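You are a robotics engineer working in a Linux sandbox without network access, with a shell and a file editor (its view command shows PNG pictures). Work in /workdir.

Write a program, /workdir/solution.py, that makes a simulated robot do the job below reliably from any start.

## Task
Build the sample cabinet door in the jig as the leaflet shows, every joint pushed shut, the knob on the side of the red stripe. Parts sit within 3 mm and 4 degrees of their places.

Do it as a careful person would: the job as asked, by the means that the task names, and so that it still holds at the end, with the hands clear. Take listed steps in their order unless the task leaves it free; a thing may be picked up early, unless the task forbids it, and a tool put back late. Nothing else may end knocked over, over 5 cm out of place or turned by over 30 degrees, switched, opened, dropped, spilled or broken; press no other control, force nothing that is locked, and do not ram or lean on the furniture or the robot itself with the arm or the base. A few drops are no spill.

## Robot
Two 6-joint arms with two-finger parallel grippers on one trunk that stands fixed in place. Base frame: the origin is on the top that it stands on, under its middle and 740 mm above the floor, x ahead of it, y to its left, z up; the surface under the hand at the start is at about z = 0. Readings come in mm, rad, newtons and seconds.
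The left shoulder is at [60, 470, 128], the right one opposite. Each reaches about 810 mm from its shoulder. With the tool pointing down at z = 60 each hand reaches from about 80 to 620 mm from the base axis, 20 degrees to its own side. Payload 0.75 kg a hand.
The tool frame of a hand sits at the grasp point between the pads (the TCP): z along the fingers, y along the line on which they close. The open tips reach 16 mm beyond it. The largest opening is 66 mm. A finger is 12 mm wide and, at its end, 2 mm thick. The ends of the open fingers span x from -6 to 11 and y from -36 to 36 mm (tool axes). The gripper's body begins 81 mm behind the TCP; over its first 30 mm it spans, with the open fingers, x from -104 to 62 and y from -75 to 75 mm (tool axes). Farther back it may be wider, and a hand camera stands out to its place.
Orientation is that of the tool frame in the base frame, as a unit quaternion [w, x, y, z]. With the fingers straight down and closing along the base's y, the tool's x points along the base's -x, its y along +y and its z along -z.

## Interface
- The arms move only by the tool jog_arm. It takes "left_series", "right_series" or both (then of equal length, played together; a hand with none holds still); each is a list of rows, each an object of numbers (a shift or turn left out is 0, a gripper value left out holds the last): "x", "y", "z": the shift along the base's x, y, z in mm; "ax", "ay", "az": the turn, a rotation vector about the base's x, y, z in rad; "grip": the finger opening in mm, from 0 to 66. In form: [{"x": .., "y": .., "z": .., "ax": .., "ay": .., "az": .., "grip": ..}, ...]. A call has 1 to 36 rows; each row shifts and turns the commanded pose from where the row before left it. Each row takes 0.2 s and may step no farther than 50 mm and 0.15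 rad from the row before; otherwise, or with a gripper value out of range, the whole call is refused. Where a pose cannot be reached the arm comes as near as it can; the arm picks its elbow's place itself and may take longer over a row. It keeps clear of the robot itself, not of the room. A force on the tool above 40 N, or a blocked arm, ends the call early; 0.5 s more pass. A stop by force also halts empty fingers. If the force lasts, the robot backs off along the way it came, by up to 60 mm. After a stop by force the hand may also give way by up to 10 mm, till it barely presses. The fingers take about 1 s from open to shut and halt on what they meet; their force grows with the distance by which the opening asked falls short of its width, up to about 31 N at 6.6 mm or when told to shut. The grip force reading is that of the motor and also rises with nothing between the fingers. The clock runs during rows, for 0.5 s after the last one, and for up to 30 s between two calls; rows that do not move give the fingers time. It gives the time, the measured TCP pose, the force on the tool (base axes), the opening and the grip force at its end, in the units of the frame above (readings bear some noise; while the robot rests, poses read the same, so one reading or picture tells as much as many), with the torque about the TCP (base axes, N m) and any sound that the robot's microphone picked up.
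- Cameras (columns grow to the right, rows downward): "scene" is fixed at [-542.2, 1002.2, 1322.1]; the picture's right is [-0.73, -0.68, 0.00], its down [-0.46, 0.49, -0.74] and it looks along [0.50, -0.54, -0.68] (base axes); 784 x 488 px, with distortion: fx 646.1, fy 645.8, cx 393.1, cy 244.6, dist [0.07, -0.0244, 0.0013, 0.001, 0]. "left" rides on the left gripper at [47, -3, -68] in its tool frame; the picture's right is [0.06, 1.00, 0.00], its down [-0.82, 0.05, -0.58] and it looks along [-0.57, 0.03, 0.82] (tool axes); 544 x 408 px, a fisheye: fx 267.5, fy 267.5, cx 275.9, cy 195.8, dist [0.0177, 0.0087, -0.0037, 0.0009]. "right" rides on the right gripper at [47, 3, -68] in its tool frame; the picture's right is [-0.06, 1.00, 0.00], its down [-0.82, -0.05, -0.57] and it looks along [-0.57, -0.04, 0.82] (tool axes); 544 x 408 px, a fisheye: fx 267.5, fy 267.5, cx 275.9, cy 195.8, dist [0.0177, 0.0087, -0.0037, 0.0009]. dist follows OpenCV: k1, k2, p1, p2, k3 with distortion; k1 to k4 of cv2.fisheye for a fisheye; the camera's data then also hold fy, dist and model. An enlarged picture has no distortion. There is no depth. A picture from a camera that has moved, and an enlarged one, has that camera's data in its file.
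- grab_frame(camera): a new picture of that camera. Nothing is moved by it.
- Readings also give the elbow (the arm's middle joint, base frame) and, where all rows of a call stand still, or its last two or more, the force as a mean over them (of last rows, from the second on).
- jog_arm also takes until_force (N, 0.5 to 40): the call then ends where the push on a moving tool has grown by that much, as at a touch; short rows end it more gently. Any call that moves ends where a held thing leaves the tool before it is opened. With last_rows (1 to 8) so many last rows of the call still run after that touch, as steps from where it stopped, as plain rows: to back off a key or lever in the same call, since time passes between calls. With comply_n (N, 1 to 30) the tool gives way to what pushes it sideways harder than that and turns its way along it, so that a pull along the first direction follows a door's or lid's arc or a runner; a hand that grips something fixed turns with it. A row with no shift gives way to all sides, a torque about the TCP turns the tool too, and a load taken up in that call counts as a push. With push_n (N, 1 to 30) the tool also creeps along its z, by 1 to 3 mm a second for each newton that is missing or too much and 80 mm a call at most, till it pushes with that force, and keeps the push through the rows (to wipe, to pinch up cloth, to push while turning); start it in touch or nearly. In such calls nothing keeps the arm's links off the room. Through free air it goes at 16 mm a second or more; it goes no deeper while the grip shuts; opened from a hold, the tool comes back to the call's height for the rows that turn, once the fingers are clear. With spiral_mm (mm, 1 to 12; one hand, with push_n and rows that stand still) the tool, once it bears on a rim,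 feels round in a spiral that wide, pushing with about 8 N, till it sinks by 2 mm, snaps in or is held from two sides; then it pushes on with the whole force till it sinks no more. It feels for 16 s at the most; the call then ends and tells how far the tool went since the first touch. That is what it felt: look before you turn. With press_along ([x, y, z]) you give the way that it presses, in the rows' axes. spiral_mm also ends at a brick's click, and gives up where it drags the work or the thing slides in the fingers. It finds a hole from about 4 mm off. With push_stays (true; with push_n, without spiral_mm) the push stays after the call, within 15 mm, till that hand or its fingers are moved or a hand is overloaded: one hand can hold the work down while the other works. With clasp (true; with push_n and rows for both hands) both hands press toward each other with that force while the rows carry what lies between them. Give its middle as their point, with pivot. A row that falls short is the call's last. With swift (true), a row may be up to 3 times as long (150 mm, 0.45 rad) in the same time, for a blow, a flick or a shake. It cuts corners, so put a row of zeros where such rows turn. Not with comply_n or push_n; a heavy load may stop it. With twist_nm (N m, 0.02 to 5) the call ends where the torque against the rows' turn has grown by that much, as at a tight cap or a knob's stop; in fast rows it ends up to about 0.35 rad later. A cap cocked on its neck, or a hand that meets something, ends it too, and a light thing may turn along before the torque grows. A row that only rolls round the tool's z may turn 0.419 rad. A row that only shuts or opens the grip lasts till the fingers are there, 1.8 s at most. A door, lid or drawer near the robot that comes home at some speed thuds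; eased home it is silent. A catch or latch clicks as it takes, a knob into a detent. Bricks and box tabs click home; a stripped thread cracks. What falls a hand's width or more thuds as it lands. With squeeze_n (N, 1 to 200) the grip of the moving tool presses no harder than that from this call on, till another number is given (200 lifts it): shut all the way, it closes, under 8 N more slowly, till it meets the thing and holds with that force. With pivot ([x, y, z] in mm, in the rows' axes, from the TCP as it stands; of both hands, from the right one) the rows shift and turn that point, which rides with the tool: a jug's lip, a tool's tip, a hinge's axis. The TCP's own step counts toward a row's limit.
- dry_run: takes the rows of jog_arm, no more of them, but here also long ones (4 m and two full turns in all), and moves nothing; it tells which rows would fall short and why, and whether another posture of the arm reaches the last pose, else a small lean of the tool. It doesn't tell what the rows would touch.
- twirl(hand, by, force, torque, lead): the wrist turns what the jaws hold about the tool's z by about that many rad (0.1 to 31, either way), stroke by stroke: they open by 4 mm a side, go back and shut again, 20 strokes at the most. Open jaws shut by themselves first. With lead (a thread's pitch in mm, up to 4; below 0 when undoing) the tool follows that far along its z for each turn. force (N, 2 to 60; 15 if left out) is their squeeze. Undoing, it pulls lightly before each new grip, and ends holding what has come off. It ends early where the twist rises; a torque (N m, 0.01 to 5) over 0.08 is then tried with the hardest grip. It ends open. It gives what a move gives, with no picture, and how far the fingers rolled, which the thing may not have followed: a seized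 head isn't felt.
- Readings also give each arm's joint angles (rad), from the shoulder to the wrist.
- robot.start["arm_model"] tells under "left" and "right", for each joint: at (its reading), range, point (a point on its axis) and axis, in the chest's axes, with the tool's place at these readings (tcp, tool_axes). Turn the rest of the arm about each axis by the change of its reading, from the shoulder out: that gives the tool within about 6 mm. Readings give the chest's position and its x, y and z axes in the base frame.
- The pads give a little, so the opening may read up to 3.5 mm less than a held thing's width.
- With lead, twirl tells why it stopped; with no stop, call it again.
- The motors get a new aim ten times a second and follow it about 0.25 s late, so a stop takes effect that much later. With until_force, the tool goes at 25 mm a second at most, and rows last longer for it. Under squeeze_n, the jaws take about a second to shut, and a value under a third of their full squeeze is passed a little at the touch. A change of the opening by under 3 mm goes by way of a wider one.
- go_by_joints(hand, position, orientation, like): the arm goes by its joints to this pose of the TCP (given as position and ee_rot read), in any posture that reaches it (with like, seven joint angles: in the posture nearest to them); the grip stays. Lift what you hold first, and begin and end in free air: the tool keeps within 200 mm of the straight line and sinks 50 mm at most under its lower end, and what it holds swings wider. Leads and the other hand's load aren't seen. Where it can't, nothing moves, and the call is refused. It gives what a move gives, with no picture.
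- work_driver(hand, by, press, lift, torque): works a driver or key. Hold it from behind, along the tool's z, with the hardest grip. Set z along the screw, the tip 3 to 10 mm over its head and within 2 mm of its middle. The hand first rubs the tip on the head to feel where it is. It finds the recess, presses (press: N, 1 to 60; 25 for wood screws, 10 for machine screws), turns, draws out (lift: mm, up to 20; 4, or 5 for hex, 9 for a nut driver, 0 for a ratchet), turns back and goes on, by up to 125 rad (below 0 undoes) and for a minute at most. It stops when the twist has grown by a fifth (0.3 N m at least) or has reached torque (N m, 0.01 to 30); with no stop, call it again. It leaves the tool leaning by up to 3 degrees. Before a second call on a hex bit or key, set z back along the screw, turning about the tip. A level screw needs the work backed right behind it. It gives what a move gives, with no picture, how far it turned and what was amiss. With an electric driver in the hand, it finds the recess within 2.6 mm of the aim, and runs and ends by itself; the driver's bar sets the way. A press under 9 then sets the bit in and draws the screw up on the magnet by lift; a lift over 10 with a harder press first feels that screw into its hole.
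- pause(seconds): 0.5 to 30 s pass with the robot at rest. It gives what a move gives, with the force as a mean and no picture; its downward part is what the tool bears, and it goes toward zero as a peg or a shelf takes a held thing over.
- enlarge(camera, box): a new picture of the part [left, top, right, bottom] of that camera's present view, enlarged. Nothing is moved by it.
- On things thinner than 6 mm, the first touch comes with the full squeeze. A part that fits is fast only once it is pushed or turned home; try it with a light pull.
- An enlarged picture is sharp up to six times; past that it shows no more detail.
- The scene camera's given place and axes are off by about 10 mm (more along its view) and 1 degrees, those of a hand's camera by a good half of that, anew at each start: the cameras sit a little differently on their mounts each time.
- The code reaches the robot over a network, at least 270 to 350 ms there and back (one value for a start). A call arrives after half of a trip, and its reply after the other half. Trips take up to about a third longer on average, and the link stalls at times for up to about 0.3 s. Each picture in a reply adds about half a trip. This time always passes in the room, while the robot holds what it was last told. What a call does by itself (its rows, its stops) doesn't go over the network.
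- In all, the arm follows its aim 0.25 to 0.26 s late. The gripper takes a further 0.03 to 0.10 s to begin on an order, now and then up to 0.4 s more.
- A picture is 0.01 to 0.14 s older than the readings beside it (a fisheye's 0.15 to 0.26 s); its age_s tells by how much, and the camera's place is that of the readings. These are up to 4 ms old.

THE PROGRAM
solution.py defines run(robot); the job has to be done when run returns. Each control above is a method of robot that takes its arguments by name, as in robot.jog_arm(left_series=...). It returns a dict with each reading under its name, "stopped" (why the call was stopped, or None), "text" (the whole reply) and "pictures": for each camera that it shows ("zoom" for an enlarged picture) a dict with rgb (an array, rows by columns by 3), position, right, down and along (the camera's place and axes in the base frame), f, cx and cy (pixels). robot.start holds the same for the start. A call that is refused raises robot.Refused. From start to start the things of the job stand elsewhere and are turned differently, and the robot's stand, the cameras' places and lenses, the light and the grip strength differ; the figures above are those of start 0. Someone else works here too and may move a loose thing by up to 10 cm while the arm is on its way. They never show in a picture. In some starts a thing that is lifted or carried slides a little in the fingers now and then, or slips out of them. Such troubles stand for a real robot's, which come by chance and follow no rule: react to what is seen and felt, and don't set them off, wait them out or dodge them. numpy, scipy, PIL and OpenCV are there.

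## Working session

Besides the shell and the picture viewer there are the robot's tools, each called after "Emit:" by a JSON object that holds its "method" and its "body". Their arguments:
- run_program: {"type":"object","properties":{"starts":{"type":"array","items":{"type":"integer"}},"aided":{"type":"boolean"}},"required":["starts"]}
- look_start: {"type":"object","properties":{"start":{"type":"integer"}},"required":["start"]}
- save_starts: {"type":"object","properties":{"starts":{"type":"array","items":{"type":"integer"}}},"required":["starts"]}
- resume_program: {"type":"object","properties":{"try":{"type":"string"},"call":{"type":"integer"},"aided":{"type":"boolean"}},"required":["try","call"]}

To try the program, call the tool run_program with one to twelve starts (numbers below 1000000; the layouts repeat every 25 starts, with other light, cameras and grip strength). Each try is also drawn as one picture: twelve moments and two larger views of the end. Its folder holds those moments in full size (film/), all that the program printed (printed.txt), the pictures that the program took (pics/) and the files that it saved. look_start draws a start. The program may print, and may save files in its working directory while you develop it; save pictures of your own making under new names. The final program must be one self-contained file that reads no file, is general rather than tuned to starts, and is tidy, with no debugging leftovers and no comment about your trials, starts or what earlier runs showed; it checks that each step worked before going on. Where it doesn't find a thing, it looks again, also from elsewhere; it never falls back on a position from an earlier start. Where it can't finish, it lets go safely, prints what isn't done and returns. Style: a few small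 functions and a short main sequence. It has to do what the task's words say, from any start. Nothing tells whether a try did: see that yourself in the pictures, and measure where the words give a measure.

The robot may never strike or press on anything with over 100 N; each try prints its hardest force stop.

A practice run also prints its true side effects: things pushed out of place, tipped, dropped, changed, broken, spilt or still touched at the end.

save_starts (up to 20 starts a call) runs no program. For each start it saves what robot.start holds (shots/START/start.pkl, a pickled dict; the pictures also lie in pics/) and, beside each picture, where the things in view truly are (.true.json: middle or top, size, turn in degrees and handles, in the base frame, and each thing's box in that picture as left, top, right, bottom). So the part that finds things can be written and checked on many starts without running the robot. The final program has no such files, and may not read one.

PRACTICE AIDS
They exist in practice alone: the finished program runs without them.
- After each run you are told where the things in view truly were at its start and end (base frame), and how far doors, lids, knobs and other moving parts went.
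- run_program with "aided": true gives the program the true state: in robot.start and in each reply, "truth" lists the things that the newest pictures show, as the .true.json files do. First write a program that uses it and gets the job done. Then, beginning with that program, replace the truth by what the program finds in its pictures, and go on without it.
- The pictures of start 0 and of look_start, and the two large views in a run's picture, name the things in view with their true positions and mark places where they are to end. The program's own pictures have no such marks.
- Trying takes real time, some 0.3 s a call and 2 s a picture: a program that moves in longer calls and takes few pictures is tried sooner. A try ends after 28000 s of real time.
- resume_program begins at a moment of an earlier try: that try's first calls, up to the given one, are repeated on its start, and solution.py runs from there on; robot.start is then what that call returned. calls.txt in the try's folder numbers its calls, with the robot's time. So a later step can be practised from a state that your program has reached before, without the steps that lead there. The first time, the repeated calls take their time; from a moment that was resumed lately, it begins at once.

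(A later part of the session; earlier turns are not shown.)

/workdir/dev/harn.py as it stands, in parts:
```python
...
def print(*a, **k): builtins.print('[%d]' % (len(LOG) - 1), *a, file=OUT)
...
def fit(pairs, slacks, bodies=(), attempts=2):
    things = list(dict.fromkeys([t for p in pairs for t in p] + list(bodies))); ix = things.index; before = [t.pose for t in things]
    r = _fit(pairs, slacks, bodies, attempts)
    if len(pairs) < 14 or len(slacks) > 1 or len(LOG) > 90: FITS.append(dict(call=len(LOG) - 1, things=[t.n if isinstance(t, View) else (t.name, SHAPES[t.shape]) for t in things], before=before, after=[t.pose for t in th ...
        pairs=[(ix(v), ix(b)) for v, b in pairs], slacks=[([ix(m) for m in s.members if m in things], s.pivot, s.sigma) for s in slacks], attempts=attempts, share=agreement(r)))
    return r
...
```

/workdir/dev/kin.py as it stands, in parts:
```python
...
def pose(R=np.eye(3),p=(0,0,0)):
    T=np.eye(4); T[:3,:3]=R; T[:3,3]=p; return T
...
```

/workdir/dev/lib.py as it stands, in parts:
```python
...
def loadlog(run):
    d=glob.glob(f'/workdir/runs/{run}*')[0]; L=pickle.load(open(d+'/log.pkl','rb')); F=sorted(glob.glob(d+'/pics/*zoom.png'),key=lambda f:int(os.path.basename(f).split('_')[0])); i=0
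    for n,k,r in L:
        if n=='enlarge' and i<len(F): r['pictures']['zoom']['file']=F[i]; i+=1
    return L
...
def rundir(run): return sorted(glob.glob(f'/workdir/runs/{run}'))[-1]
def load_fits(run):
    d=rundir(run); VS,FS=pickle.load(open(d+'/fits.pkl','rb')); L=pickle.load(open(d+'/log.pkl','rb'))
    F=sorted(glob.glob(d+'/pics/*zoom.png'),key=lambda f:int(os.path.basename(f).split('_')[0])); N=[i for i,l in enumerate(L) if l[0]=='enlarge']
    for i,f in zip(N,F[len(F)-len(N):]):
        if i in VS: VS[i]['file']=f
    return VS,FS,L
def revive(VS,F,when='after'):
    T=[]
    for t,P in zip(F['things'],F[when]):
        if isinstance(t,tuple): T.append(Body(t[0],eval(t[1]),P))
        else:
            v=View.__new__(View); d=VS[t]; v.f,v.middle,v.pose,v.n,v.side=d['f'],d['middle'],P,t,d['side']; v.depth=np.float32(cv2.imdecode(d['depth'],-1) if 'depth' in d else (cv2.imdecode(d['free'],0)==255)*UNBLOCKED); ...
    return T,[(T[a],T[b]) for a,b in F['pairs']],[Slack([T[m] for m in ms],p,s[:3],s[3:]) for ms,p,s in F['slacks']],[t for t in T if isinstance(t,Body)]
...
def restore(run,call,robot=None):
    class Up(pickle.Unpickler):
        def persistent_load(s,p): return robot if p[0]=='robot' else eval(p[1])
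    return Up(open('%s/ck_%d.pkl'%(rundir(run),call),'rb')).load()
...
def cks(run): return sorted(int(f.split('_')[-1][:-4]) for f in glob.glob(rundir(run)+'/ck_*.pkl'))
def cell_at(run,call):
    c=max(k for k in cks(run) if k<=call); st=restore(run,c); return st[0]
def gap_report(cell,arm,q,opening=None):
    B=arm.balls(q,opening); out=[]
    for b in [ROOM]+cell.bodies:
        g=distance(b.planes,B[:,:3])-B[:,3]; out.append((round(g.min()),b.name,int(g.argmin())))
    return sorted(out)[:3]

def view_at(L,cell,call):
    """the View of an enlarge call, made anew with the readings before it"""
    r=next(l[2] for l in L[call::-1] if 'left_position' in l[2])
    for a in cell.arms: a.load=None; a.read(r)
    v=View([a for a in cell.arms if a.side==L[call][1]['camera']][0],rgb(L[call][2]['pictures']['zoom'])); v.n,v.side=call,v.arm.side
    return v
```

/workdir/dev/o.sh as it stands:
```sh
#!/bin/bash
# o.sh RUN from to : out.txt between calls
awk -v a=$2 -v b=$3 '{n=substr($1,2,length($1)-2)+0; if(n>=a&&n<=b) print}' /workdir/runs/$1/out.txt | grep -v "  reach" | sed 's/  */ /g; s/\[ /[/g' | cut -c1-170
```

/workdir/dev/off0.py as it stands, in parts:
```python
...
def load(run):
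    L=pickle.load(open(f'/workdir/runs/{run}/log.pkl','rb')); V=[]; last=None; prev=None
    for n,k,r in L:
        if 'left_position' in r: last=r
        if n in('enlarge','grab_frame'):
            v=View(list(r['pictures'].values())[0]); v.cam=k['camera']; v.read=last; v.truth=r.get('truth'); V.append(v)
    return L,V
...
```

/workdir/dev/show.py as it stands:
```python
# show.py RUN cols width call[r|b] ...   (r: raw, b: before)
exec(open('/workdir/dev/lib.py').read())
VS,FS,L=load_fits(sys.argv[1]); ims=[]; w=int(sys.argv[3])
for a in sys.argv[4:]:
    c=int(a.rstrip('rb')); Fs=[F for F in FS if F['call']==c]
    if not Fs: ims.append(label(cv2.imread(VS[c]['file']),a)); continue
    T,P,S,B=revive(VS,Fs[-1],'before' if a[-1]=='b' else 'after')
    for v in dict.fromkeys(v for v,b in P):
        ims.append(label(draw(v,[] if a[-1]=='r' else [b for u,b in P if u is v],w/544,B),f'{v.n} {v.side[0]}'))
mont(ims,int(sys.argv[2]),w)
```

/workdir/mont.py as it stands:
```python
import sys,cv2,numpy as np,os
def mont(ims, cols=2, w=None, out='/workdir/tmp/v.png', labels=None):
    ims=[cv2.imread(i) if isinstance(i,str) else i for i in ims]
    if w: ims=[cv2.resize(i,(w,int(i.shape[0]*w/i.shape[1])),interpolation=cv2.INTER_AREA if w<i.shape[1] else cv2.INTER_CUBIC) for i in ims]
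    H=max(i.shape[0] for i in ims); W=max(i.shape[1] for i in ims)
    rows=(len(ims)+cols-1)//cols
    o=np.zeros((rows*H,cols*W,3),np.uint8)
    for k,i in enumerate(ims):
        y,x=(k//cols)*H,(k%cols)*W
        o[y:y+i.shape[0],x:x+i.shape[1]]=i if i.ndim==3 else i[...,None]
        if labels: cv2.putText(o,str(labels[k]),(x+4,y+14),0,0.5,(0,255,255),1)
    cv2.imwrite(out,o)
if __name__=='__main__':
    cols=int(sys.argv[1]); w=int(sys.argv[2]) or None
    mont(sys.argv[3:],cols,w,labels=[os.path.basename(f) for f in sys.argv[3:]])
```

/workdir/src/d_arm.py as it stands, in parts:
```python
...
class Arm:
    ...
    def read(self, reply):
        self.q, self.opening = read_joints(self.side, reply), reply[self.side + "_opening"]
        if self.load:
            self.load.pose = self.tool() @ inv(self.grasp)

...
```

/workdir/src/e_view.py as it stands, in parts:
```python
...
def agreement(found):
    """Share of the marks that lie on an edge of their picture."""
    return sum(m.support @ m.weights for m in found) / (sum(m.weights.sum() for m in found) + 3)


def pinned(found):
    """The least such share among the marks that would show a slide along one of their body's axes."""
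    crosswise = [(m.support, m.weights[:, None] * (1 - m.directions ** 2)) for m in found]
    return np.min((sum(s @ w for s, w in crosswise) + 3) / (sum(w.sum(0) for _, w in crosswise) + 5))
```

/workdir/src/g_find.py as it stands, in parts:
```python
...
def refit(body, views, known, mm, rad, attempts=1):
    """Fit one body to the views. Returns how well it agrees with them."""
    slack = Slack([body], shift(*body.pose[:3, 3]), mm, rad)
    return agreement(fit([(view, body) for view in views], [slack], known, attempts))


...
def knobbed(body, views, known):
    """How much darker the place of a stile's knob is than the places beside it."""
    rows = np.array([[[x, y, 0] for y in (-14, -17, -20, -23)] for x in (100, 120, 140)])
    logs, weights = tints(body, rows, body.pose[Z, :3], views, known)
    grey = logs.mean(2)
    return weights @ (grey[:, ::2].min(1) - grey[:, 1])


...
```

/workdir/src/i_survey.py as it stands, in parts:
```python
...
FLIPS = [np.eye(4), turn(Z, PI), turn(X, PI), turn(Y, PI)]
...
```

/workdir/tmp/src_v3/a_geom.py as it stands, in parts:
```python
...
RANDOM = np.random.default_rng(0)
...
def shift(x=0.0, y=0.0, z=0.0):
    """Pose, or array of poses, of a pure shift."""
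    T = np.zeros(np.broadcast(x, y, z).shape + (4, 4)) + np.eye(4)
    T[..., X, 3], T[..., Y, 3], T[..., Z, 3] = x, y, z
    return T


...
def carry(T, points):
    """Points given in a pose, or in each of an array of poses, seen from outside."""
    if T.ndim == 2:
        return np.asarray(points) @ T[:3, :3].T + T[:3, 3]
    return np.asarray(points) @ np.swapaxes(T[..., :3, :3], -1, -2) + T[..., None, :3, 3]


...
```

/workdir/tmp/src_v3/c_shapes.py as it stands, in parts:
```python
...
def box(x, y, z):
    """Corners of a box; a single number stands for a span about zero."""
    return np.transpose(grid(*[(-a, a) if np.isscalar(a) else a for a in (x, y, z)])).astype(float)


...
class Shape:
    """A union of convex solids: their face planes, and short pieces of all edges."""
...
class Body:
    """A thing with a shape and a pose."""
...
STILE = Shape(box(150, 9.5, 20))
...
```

View /workdir/tmp/v.png

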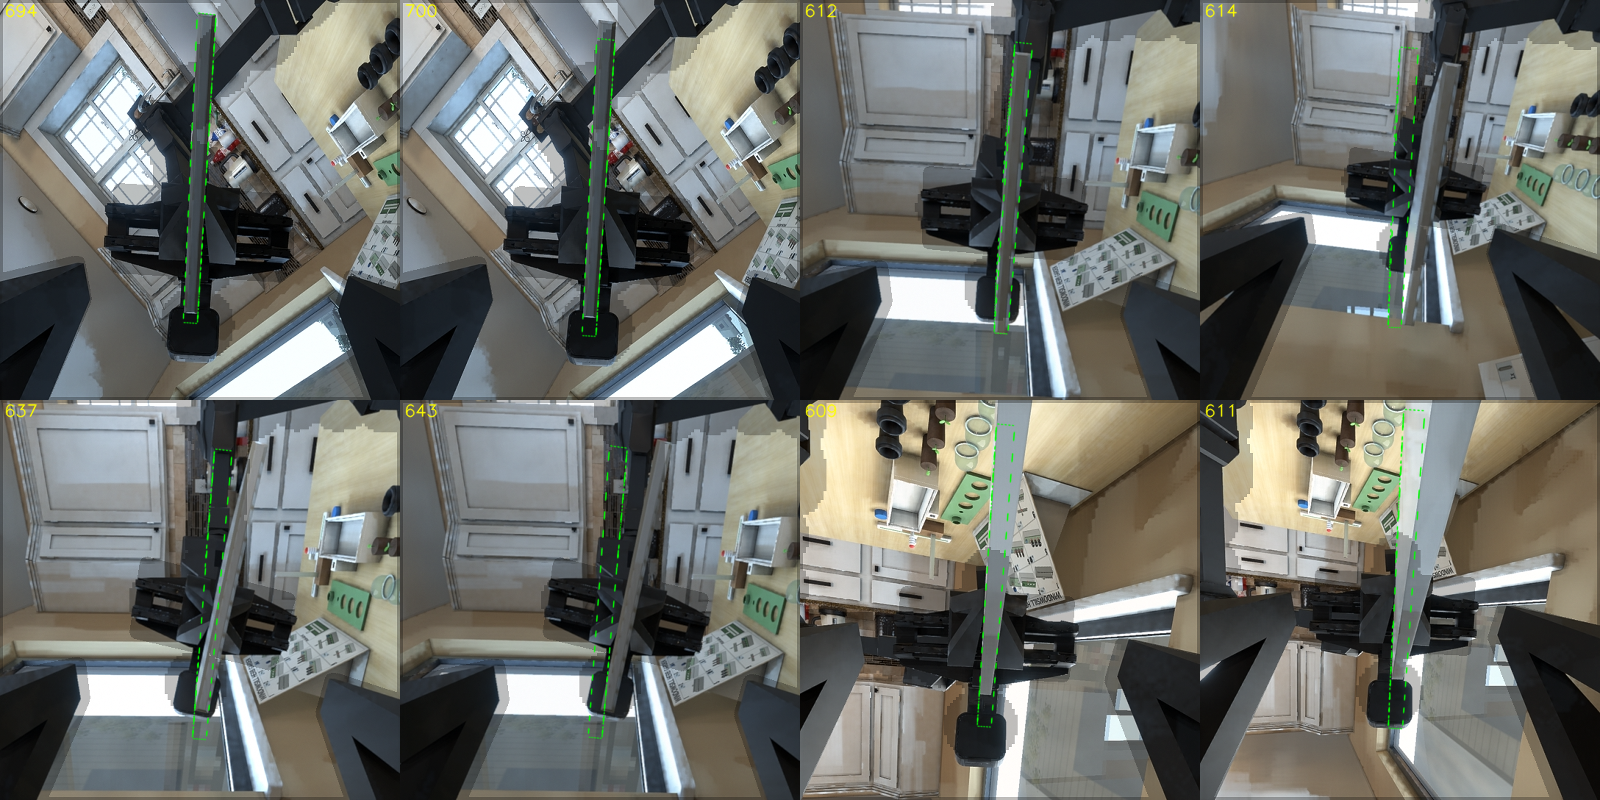

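```bash
cd /workdir && cat > tmp/t44.py <<'EOF'
exec(open('/workdir/dev/lib.py').read())
cv2.setNumThreads(1)
out=[]
for run in sys.argv[2:]:
    VS,FS,_=load_fits(run); L=loadlog(run); lines=open(rundir(run)+'/out.txt').read().split('\n'); kinds={}
    for l in lines:
        w=l.split()
        if len(w)>1 and w[1] in('sight','held','measure'): kinds.setdefault(int(w[0][1:-1]),w[1])
    cell=restore(run,cks(run)[0])[0]
    for c,kind in kinds.items():
        F=[F for F in FS if F['call']==c][0]; T,P,S,B=revive(VS,F,'after')
        for v in T:
            if isinstance(v,View): v.depth=view_at(L,cell,v.n).depth
        part=S[-1].members[-1]; good=part.pose
        if kind=='measure' and len(S)==3: kind='seat'
        res=[]
        for d in (0,25):
            part.pose=good@shift(*(np.eye(3)[X if 'stile' in part.name else Z]*d*RANDOM.choice([-1,1])))
            f=[m for m in fit([p for p in P if p[1] is part] if d else P,S[-1:] if d else S,B,2) if m.body is part]
            res+=[agreement(f),pinned(f) if f else 0]
        out.append((run[-3:],c,kind,part.name.split()[-1],*res))
pickle.dump(out,open(sys.argv[1],'wb'))
EOF
export OMP_NUM_THREADS=1; (time python tmp/t44.py tmp/a.pkl 016_start100 016_start104 016_start108) 2>&1 | grep -v "^$\|user\|sys" & python tmp/t44.py tmp/b.pkl 016_start102 016_start110 016_start105; wait
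python - <<'EOF'
import pickle,numpy as np
np.set_printoptions(precision=2,suppress=True,linewidth=200)
o=pickle.load(open('tmp/a.pkl','rb'))+pickle.load(open('tmp/b.pkl','rb'))
for kind in ('sight','held','measure','seat'):
    for n in ('stile','rail','panel'):
        A=np.array([x[4:] for x in o if x[2]==kind and x[3]==n])
        print(kind,n,len(A),'share',np.percentile(A[:,0],[0,10,50]),'pin',np.percentile(A[:,1],[0,10,50]),'| wrong share',np.percentile(A[:,2],[50,90,100]),'pin',np.percentile(A[:,3],[50,90,100]))
print([x[:4]+tuple(np.round(x[4:6],2).tolist()) for x in o if x[2]!='seat' and (x[4]<.56 or x[5]<.45)])
EOF
```

```text
real	1m11.938s
sight stile 50 share [0.67 0.7  0.71] pin [0.58 0.62 0.65] | wrong share [0.63 0.71 0.72] pin [0.4  0.51 0.6 ]
sight rail 70 share [0.58 0.62 0.68] pin [0.54 0.57 0.65] | wrong share [0.4  0.48 0.55] pin [0.21 0.36 0.42]
sight panel 43 share [0.23 0.54 0.72] pin [0.18 0.53 0.68] | wrong share [0.53 0.66 0.71] pin [0.48 0.62 0.66]
held stile 25 share [0.63 0.65 0.68] pin [0.53 0.61 0.65] | wrong share [0.62 0.67 0.72] pin [0.42 0.58 0.61]
held rail 35 share [0.51 0.58 0.66] pin [0.49 0.54 0.61] | wrong share [0.39 0.54 0.57] pin [0.23 0.39 0.58]
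held panel 16 share [0.34 0.48 0.67] pin [0.32 0.5  0.6 ] | wrong share [0.43 0.61 0.69] pin [0.42 0.57 0.67]
measure stile 23 share [0.65 0.68 0.71] pin [0.64 0.68 0.69] | wrong share [0.57 0.61 0.64] pin [0.18 0.32 0.39]
measure rail 30 share [0.58 0.65 0.67] pin [0.44 0.53 0.59] | wrong share [0.53 0.58 0.62] pin [0.27 0.34 0.37]
measure panel 22 share [0.67 0.68 0.72] pin [0.64 0.66 0.69] | wrong share [0.51 0.56 0.58] pin [0.21 0.27 0.41]
seat stile 11 share [0.67 0.68 0.73] pin [0.65 0.66 0.68] | wrong share [0.65 0.68 0.7 ] pin [0.24 0.38 0.39]
seat rail 18 share [0.67 0.68 0.71] pin [0.57 0.59 0.66] | wrong share [0.55 0.59 0.63] pin [0.15 0.23 0.32]
seat panel 11 share [0.21 0.37 0.58] pin [0.35 0.6  0.6 ] | wrong share [0.15 0.39 0.53] pin [0.17 0.41 0.49]
[('104', 500, 'sight', 'panel', 0.52, 0.53), ('102', 505, 'held', 'panel', 0.55, 0.55), ('110', 377, 'held', 'rail', 0.56, 0.55), ('110', 511, 'held', 'rail', 0.51, 0.5), ('110', 777, 'held', 'panel', 0.41, 0.55), ('110', 783, 'sight', 'panel', 0.52, 0.34), ('110', 797, 'held', 'panel', 0.34, 0.32), ('105', 267, 'measure', 'rail', 0.58, 0.44), ('105', 716, 'sight', 'panel', 0.4, 0.39), ('105', 724, 'sight', 'panel', 0.23, 0.18), ('105', 727, 'sight', 'panel', 0.51, 0.55)]
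```

```bash
cd /workdir && cat > tmp/t45.py <<'EOF'
exec(open('/workdir/dev/lib.py').read())
L=loadlog('016_start101'); cell=cell_at('016_start101',271); a=cell.arms[0]
for c in (264,267,269,270,271):
    a.read(L[c][2]); print(c,gap_report(cell,a,a.q),a.opening)
lf=cell.bodies[0]; print(lf.pose.round(2)); print([t for t in L[272][2]['truth'] if 'leaf' in t['name']])
for run in ['016_start1%02d'%i for i in range(12)]:
    L=pickle.load(open(rundir(run)+'/log.pkl','rb')); lf=restore(run,cks(run)[0])[0].bodies[0]; t=[t for l in L[:30] for t in l[2].get('truth') or [] if 'leaf' in t['name']][0]
    print(run,(carry(lf.pose,[0,-1,132.5])-t['centre']).round(),round(np.degrees(np.arctan2(lf.pose[1,0],lf.pose[0,0]))-t['yaw'],1),t['size'])
EOF
python tmp/t45.py; dev/o.sh 016_start107 40 70 | grep -v search; python dev/show.py 016_start107 4 400 $(dev/o.sh 016_start107 40 70 | grep "side stile" | sed 's/\[\([0-9]*\)\].*/\1/' | head -4)
```

```text
264 [(7, 'end rail', 20), (15, 'leaflet', 29), (18, 'rail holder', 14)] 34.2
267 [(2, 'end rail', 20), (7, 'room', 20), (11, 'rail holder', 16)] 34.2
269 [(2, 'end rail', 10), (3, 'room', 20), (8, 'leaflet', 21)] 34.2
270 [(3, 'end rail', 10), (3, 'room', 20), (8, 'leaflet', 21)] 34.2
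271 [(-3, 'end rail', 10), (3, 'room', 20), (11, 'leaflet', 29)] 23.1
[[  0.02   1.     0.   612.93]
 [ -1.     0.02   0.    36.32]
 [  0.     0.     1.     0.  ]
 [  0.     0.     0.     1.  ]]
[{'name': 'door leaflet', 'centre': [609.0, 36.0, 133.0], 'size': [420.0, 193.0, 265.0], 'yaw': -88.0, 'tilt': 0, 'foot_top_z': [0.0, 265.0]}]
016_start100 [-1.  4. -0.] 0.6 [420.0, 193.0, 265.0]
016_start101 [ 5.  0. -0.] -1.0 [420.0, 193.0, 265.0]
016_start102 [-1. -7. -0.] -0.7 [420.0, 193.0, 265.0]
016_start103 [ 4. -3. -0.] -0.1 [420.0, 193.0, 265.0]
016_start104 [-7.  0. -0.] 0.2 [420.0, 193.0, 265.0]
016_start105 [ 6. -3. -0.] -0.1 [420.0, 193.0, 265.0]
016_start106 [-2. -2. -0.] -0.2 [420.0, 193.0, 265.0]
016_start107 [ 7.  4. -0.] 0.0 [420.0, 193.0, 265.0]
016_start108 [-3.  2. -0.] 0.1 [420.0, 193.0, 265.0]
016_start109 [ 3. -0. -0.] -0.1 [420.0, 193.0, 265.0]
016_start110 [-1.  3. -0.] 0.2 [420.0, 193.0, 265.0]
016_start111 [ 4.  0. -0.] 0.1 [420.0, 193.0, 265.0]
[49] side stile 0.7
[51] side stile 0.73
[53] side stile 0.73
[55] side stile 0.73
[55] stiles [[[-0.11, 0.97, -0.09, -0.02], [0.01, 0.01, 0.33, 0.33]], [[0.75, -0.28, -0.83, -0.04], [0.66, 0.66, 0.33, 0.33]]]
[57] side rail 0.63
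[59] side rail 0.68
[62] side rail 0.74
[64] side rail 0.73
[66] side rail 0.66
[68] side rail 0.6
[68] rails [[0.17, 0.57], [1.25, 0.12], [0.86, 1.64]]
[68] CK advance 68
```

View /workdir/tmp/v.png

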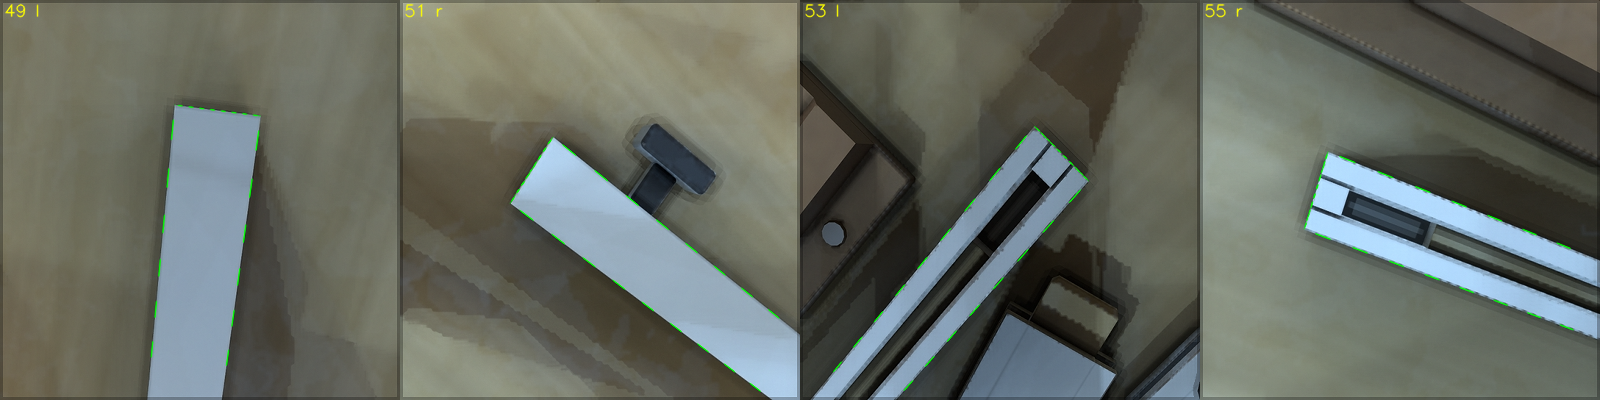

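```bash
cd /workdir && cat > tmp/t46.py <<'EOF'
exec(open('/workdir/dev/lib.py').read())
KNOB=Shape(box((116,124),(-20.5,-9.5),4),box((109,131),(-27.5,-20.5),11))
for run in ['016_start1%02d'%i for i in range(12)]:
    VS,FS,_=load_fits(run); cs=[int(l.split(']')[0][1:]) for l in open(rundir(run)+'/out.txt') if 'side stile' in l][:4]; row=[]
    for pair in (cs[:2],cs[2:]):
        V=[]
        for c in pair:
            T,P,S,B=revive(VS,[F for F in FS if F['call']==c][0]); V.append(P[0][0]); st=P[0][1]
        e=[refit(Body('k',KNOB,st.pose@f),V,B,1,0) for f in FLIPS]
        d=[knobbed(Body('k',STILE,st.pose@f),V,[b for b in B if b is not st]) for f in FLIPS]
        row+=[np.round(e,2),np.round(d,2)]
    print(run[-3:],*row)
EOF
python tmp/t46.py
```

```text
100 [0.11 0.54 0.05 0.03] [ 0.03  1.24 -0.37 -0.05] [0.06 0.13 0.18 0.  ] [-0.04 -0.12 -0.29 -0.  ]
101 [0.54 0.   0.   0.01] [ 0.89  0.02 -0.04  0.05] [0.   0.01 0.01 0.  ] [ 0.   -0.03  0.01 -0.03]
102 [0.52 0.02 0.01 0.01] [ 0.79 -0.05 -0.08 -0.05] [0.   0.04 0.14 0.  ] [-0.01 -0.17 -0.08 -0.08]
103 [0.5  0.01 0.   0.  ] [ 1.16  0.08 -0.03 -0.  ] [0.   0.01 0.   0.  ] [-0.03  0.01 -0.   -0.01]
104 [0.6  0.   0.01 0.02] [ 1.3   0.04 -0.03 -0.08] [0.01 0.05 0.1  0.  ] [ 0.04 -0.2   0.08 -0.1 ]
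105 [0.13 0.47 0.   0.23] [-0.02  1.09 -0.05  0.01] [0.01 0.03 0.16 0.  ] [ 0.02 -0.15 -0.03  0.01]
106 [0.03 0.52 0.   0.02] [-0.02  1.01  0.02 -0.12] [0.   0.01 0.02 0.  ] [-0.02  0.05 -0.35 -0.01]
107 [0.06 0.56 0.01 0.14] [-0.11  0.97 -0.09 -0.02] [0.2  0.04 0.1  0.  ] [ 0.75 -0.28 -0.83 -0.04]
108 [0.59 0.01 0.   0.  ] [1.17 0.06 0.   0.05] [0.   0.02 0.1  0.  ] [-0.03 -0.07 -0.03 -0.02]
109 [0.01 0.61 0.   0.02] [ 0.04  1.01 -0.01 -0.12] [0.   0.01 0.04 0.  ] [ 0.05 -0.23 -0.02 -0.02]
110 [0.   0.58 0.   0.01] [ 0.02  1.03 -0.01 -0.12] [0.   0.06 0.   0.  ] [-0.03  0.1  -0.11 -0.07]
111 [0.01 0.52 0.01 0.01] [-0.1   1.28 -0.09  0.  ] [0.1  0.04 0.02 0.  ] [ 0.05 -0.01 -0.06 -0.07]
```

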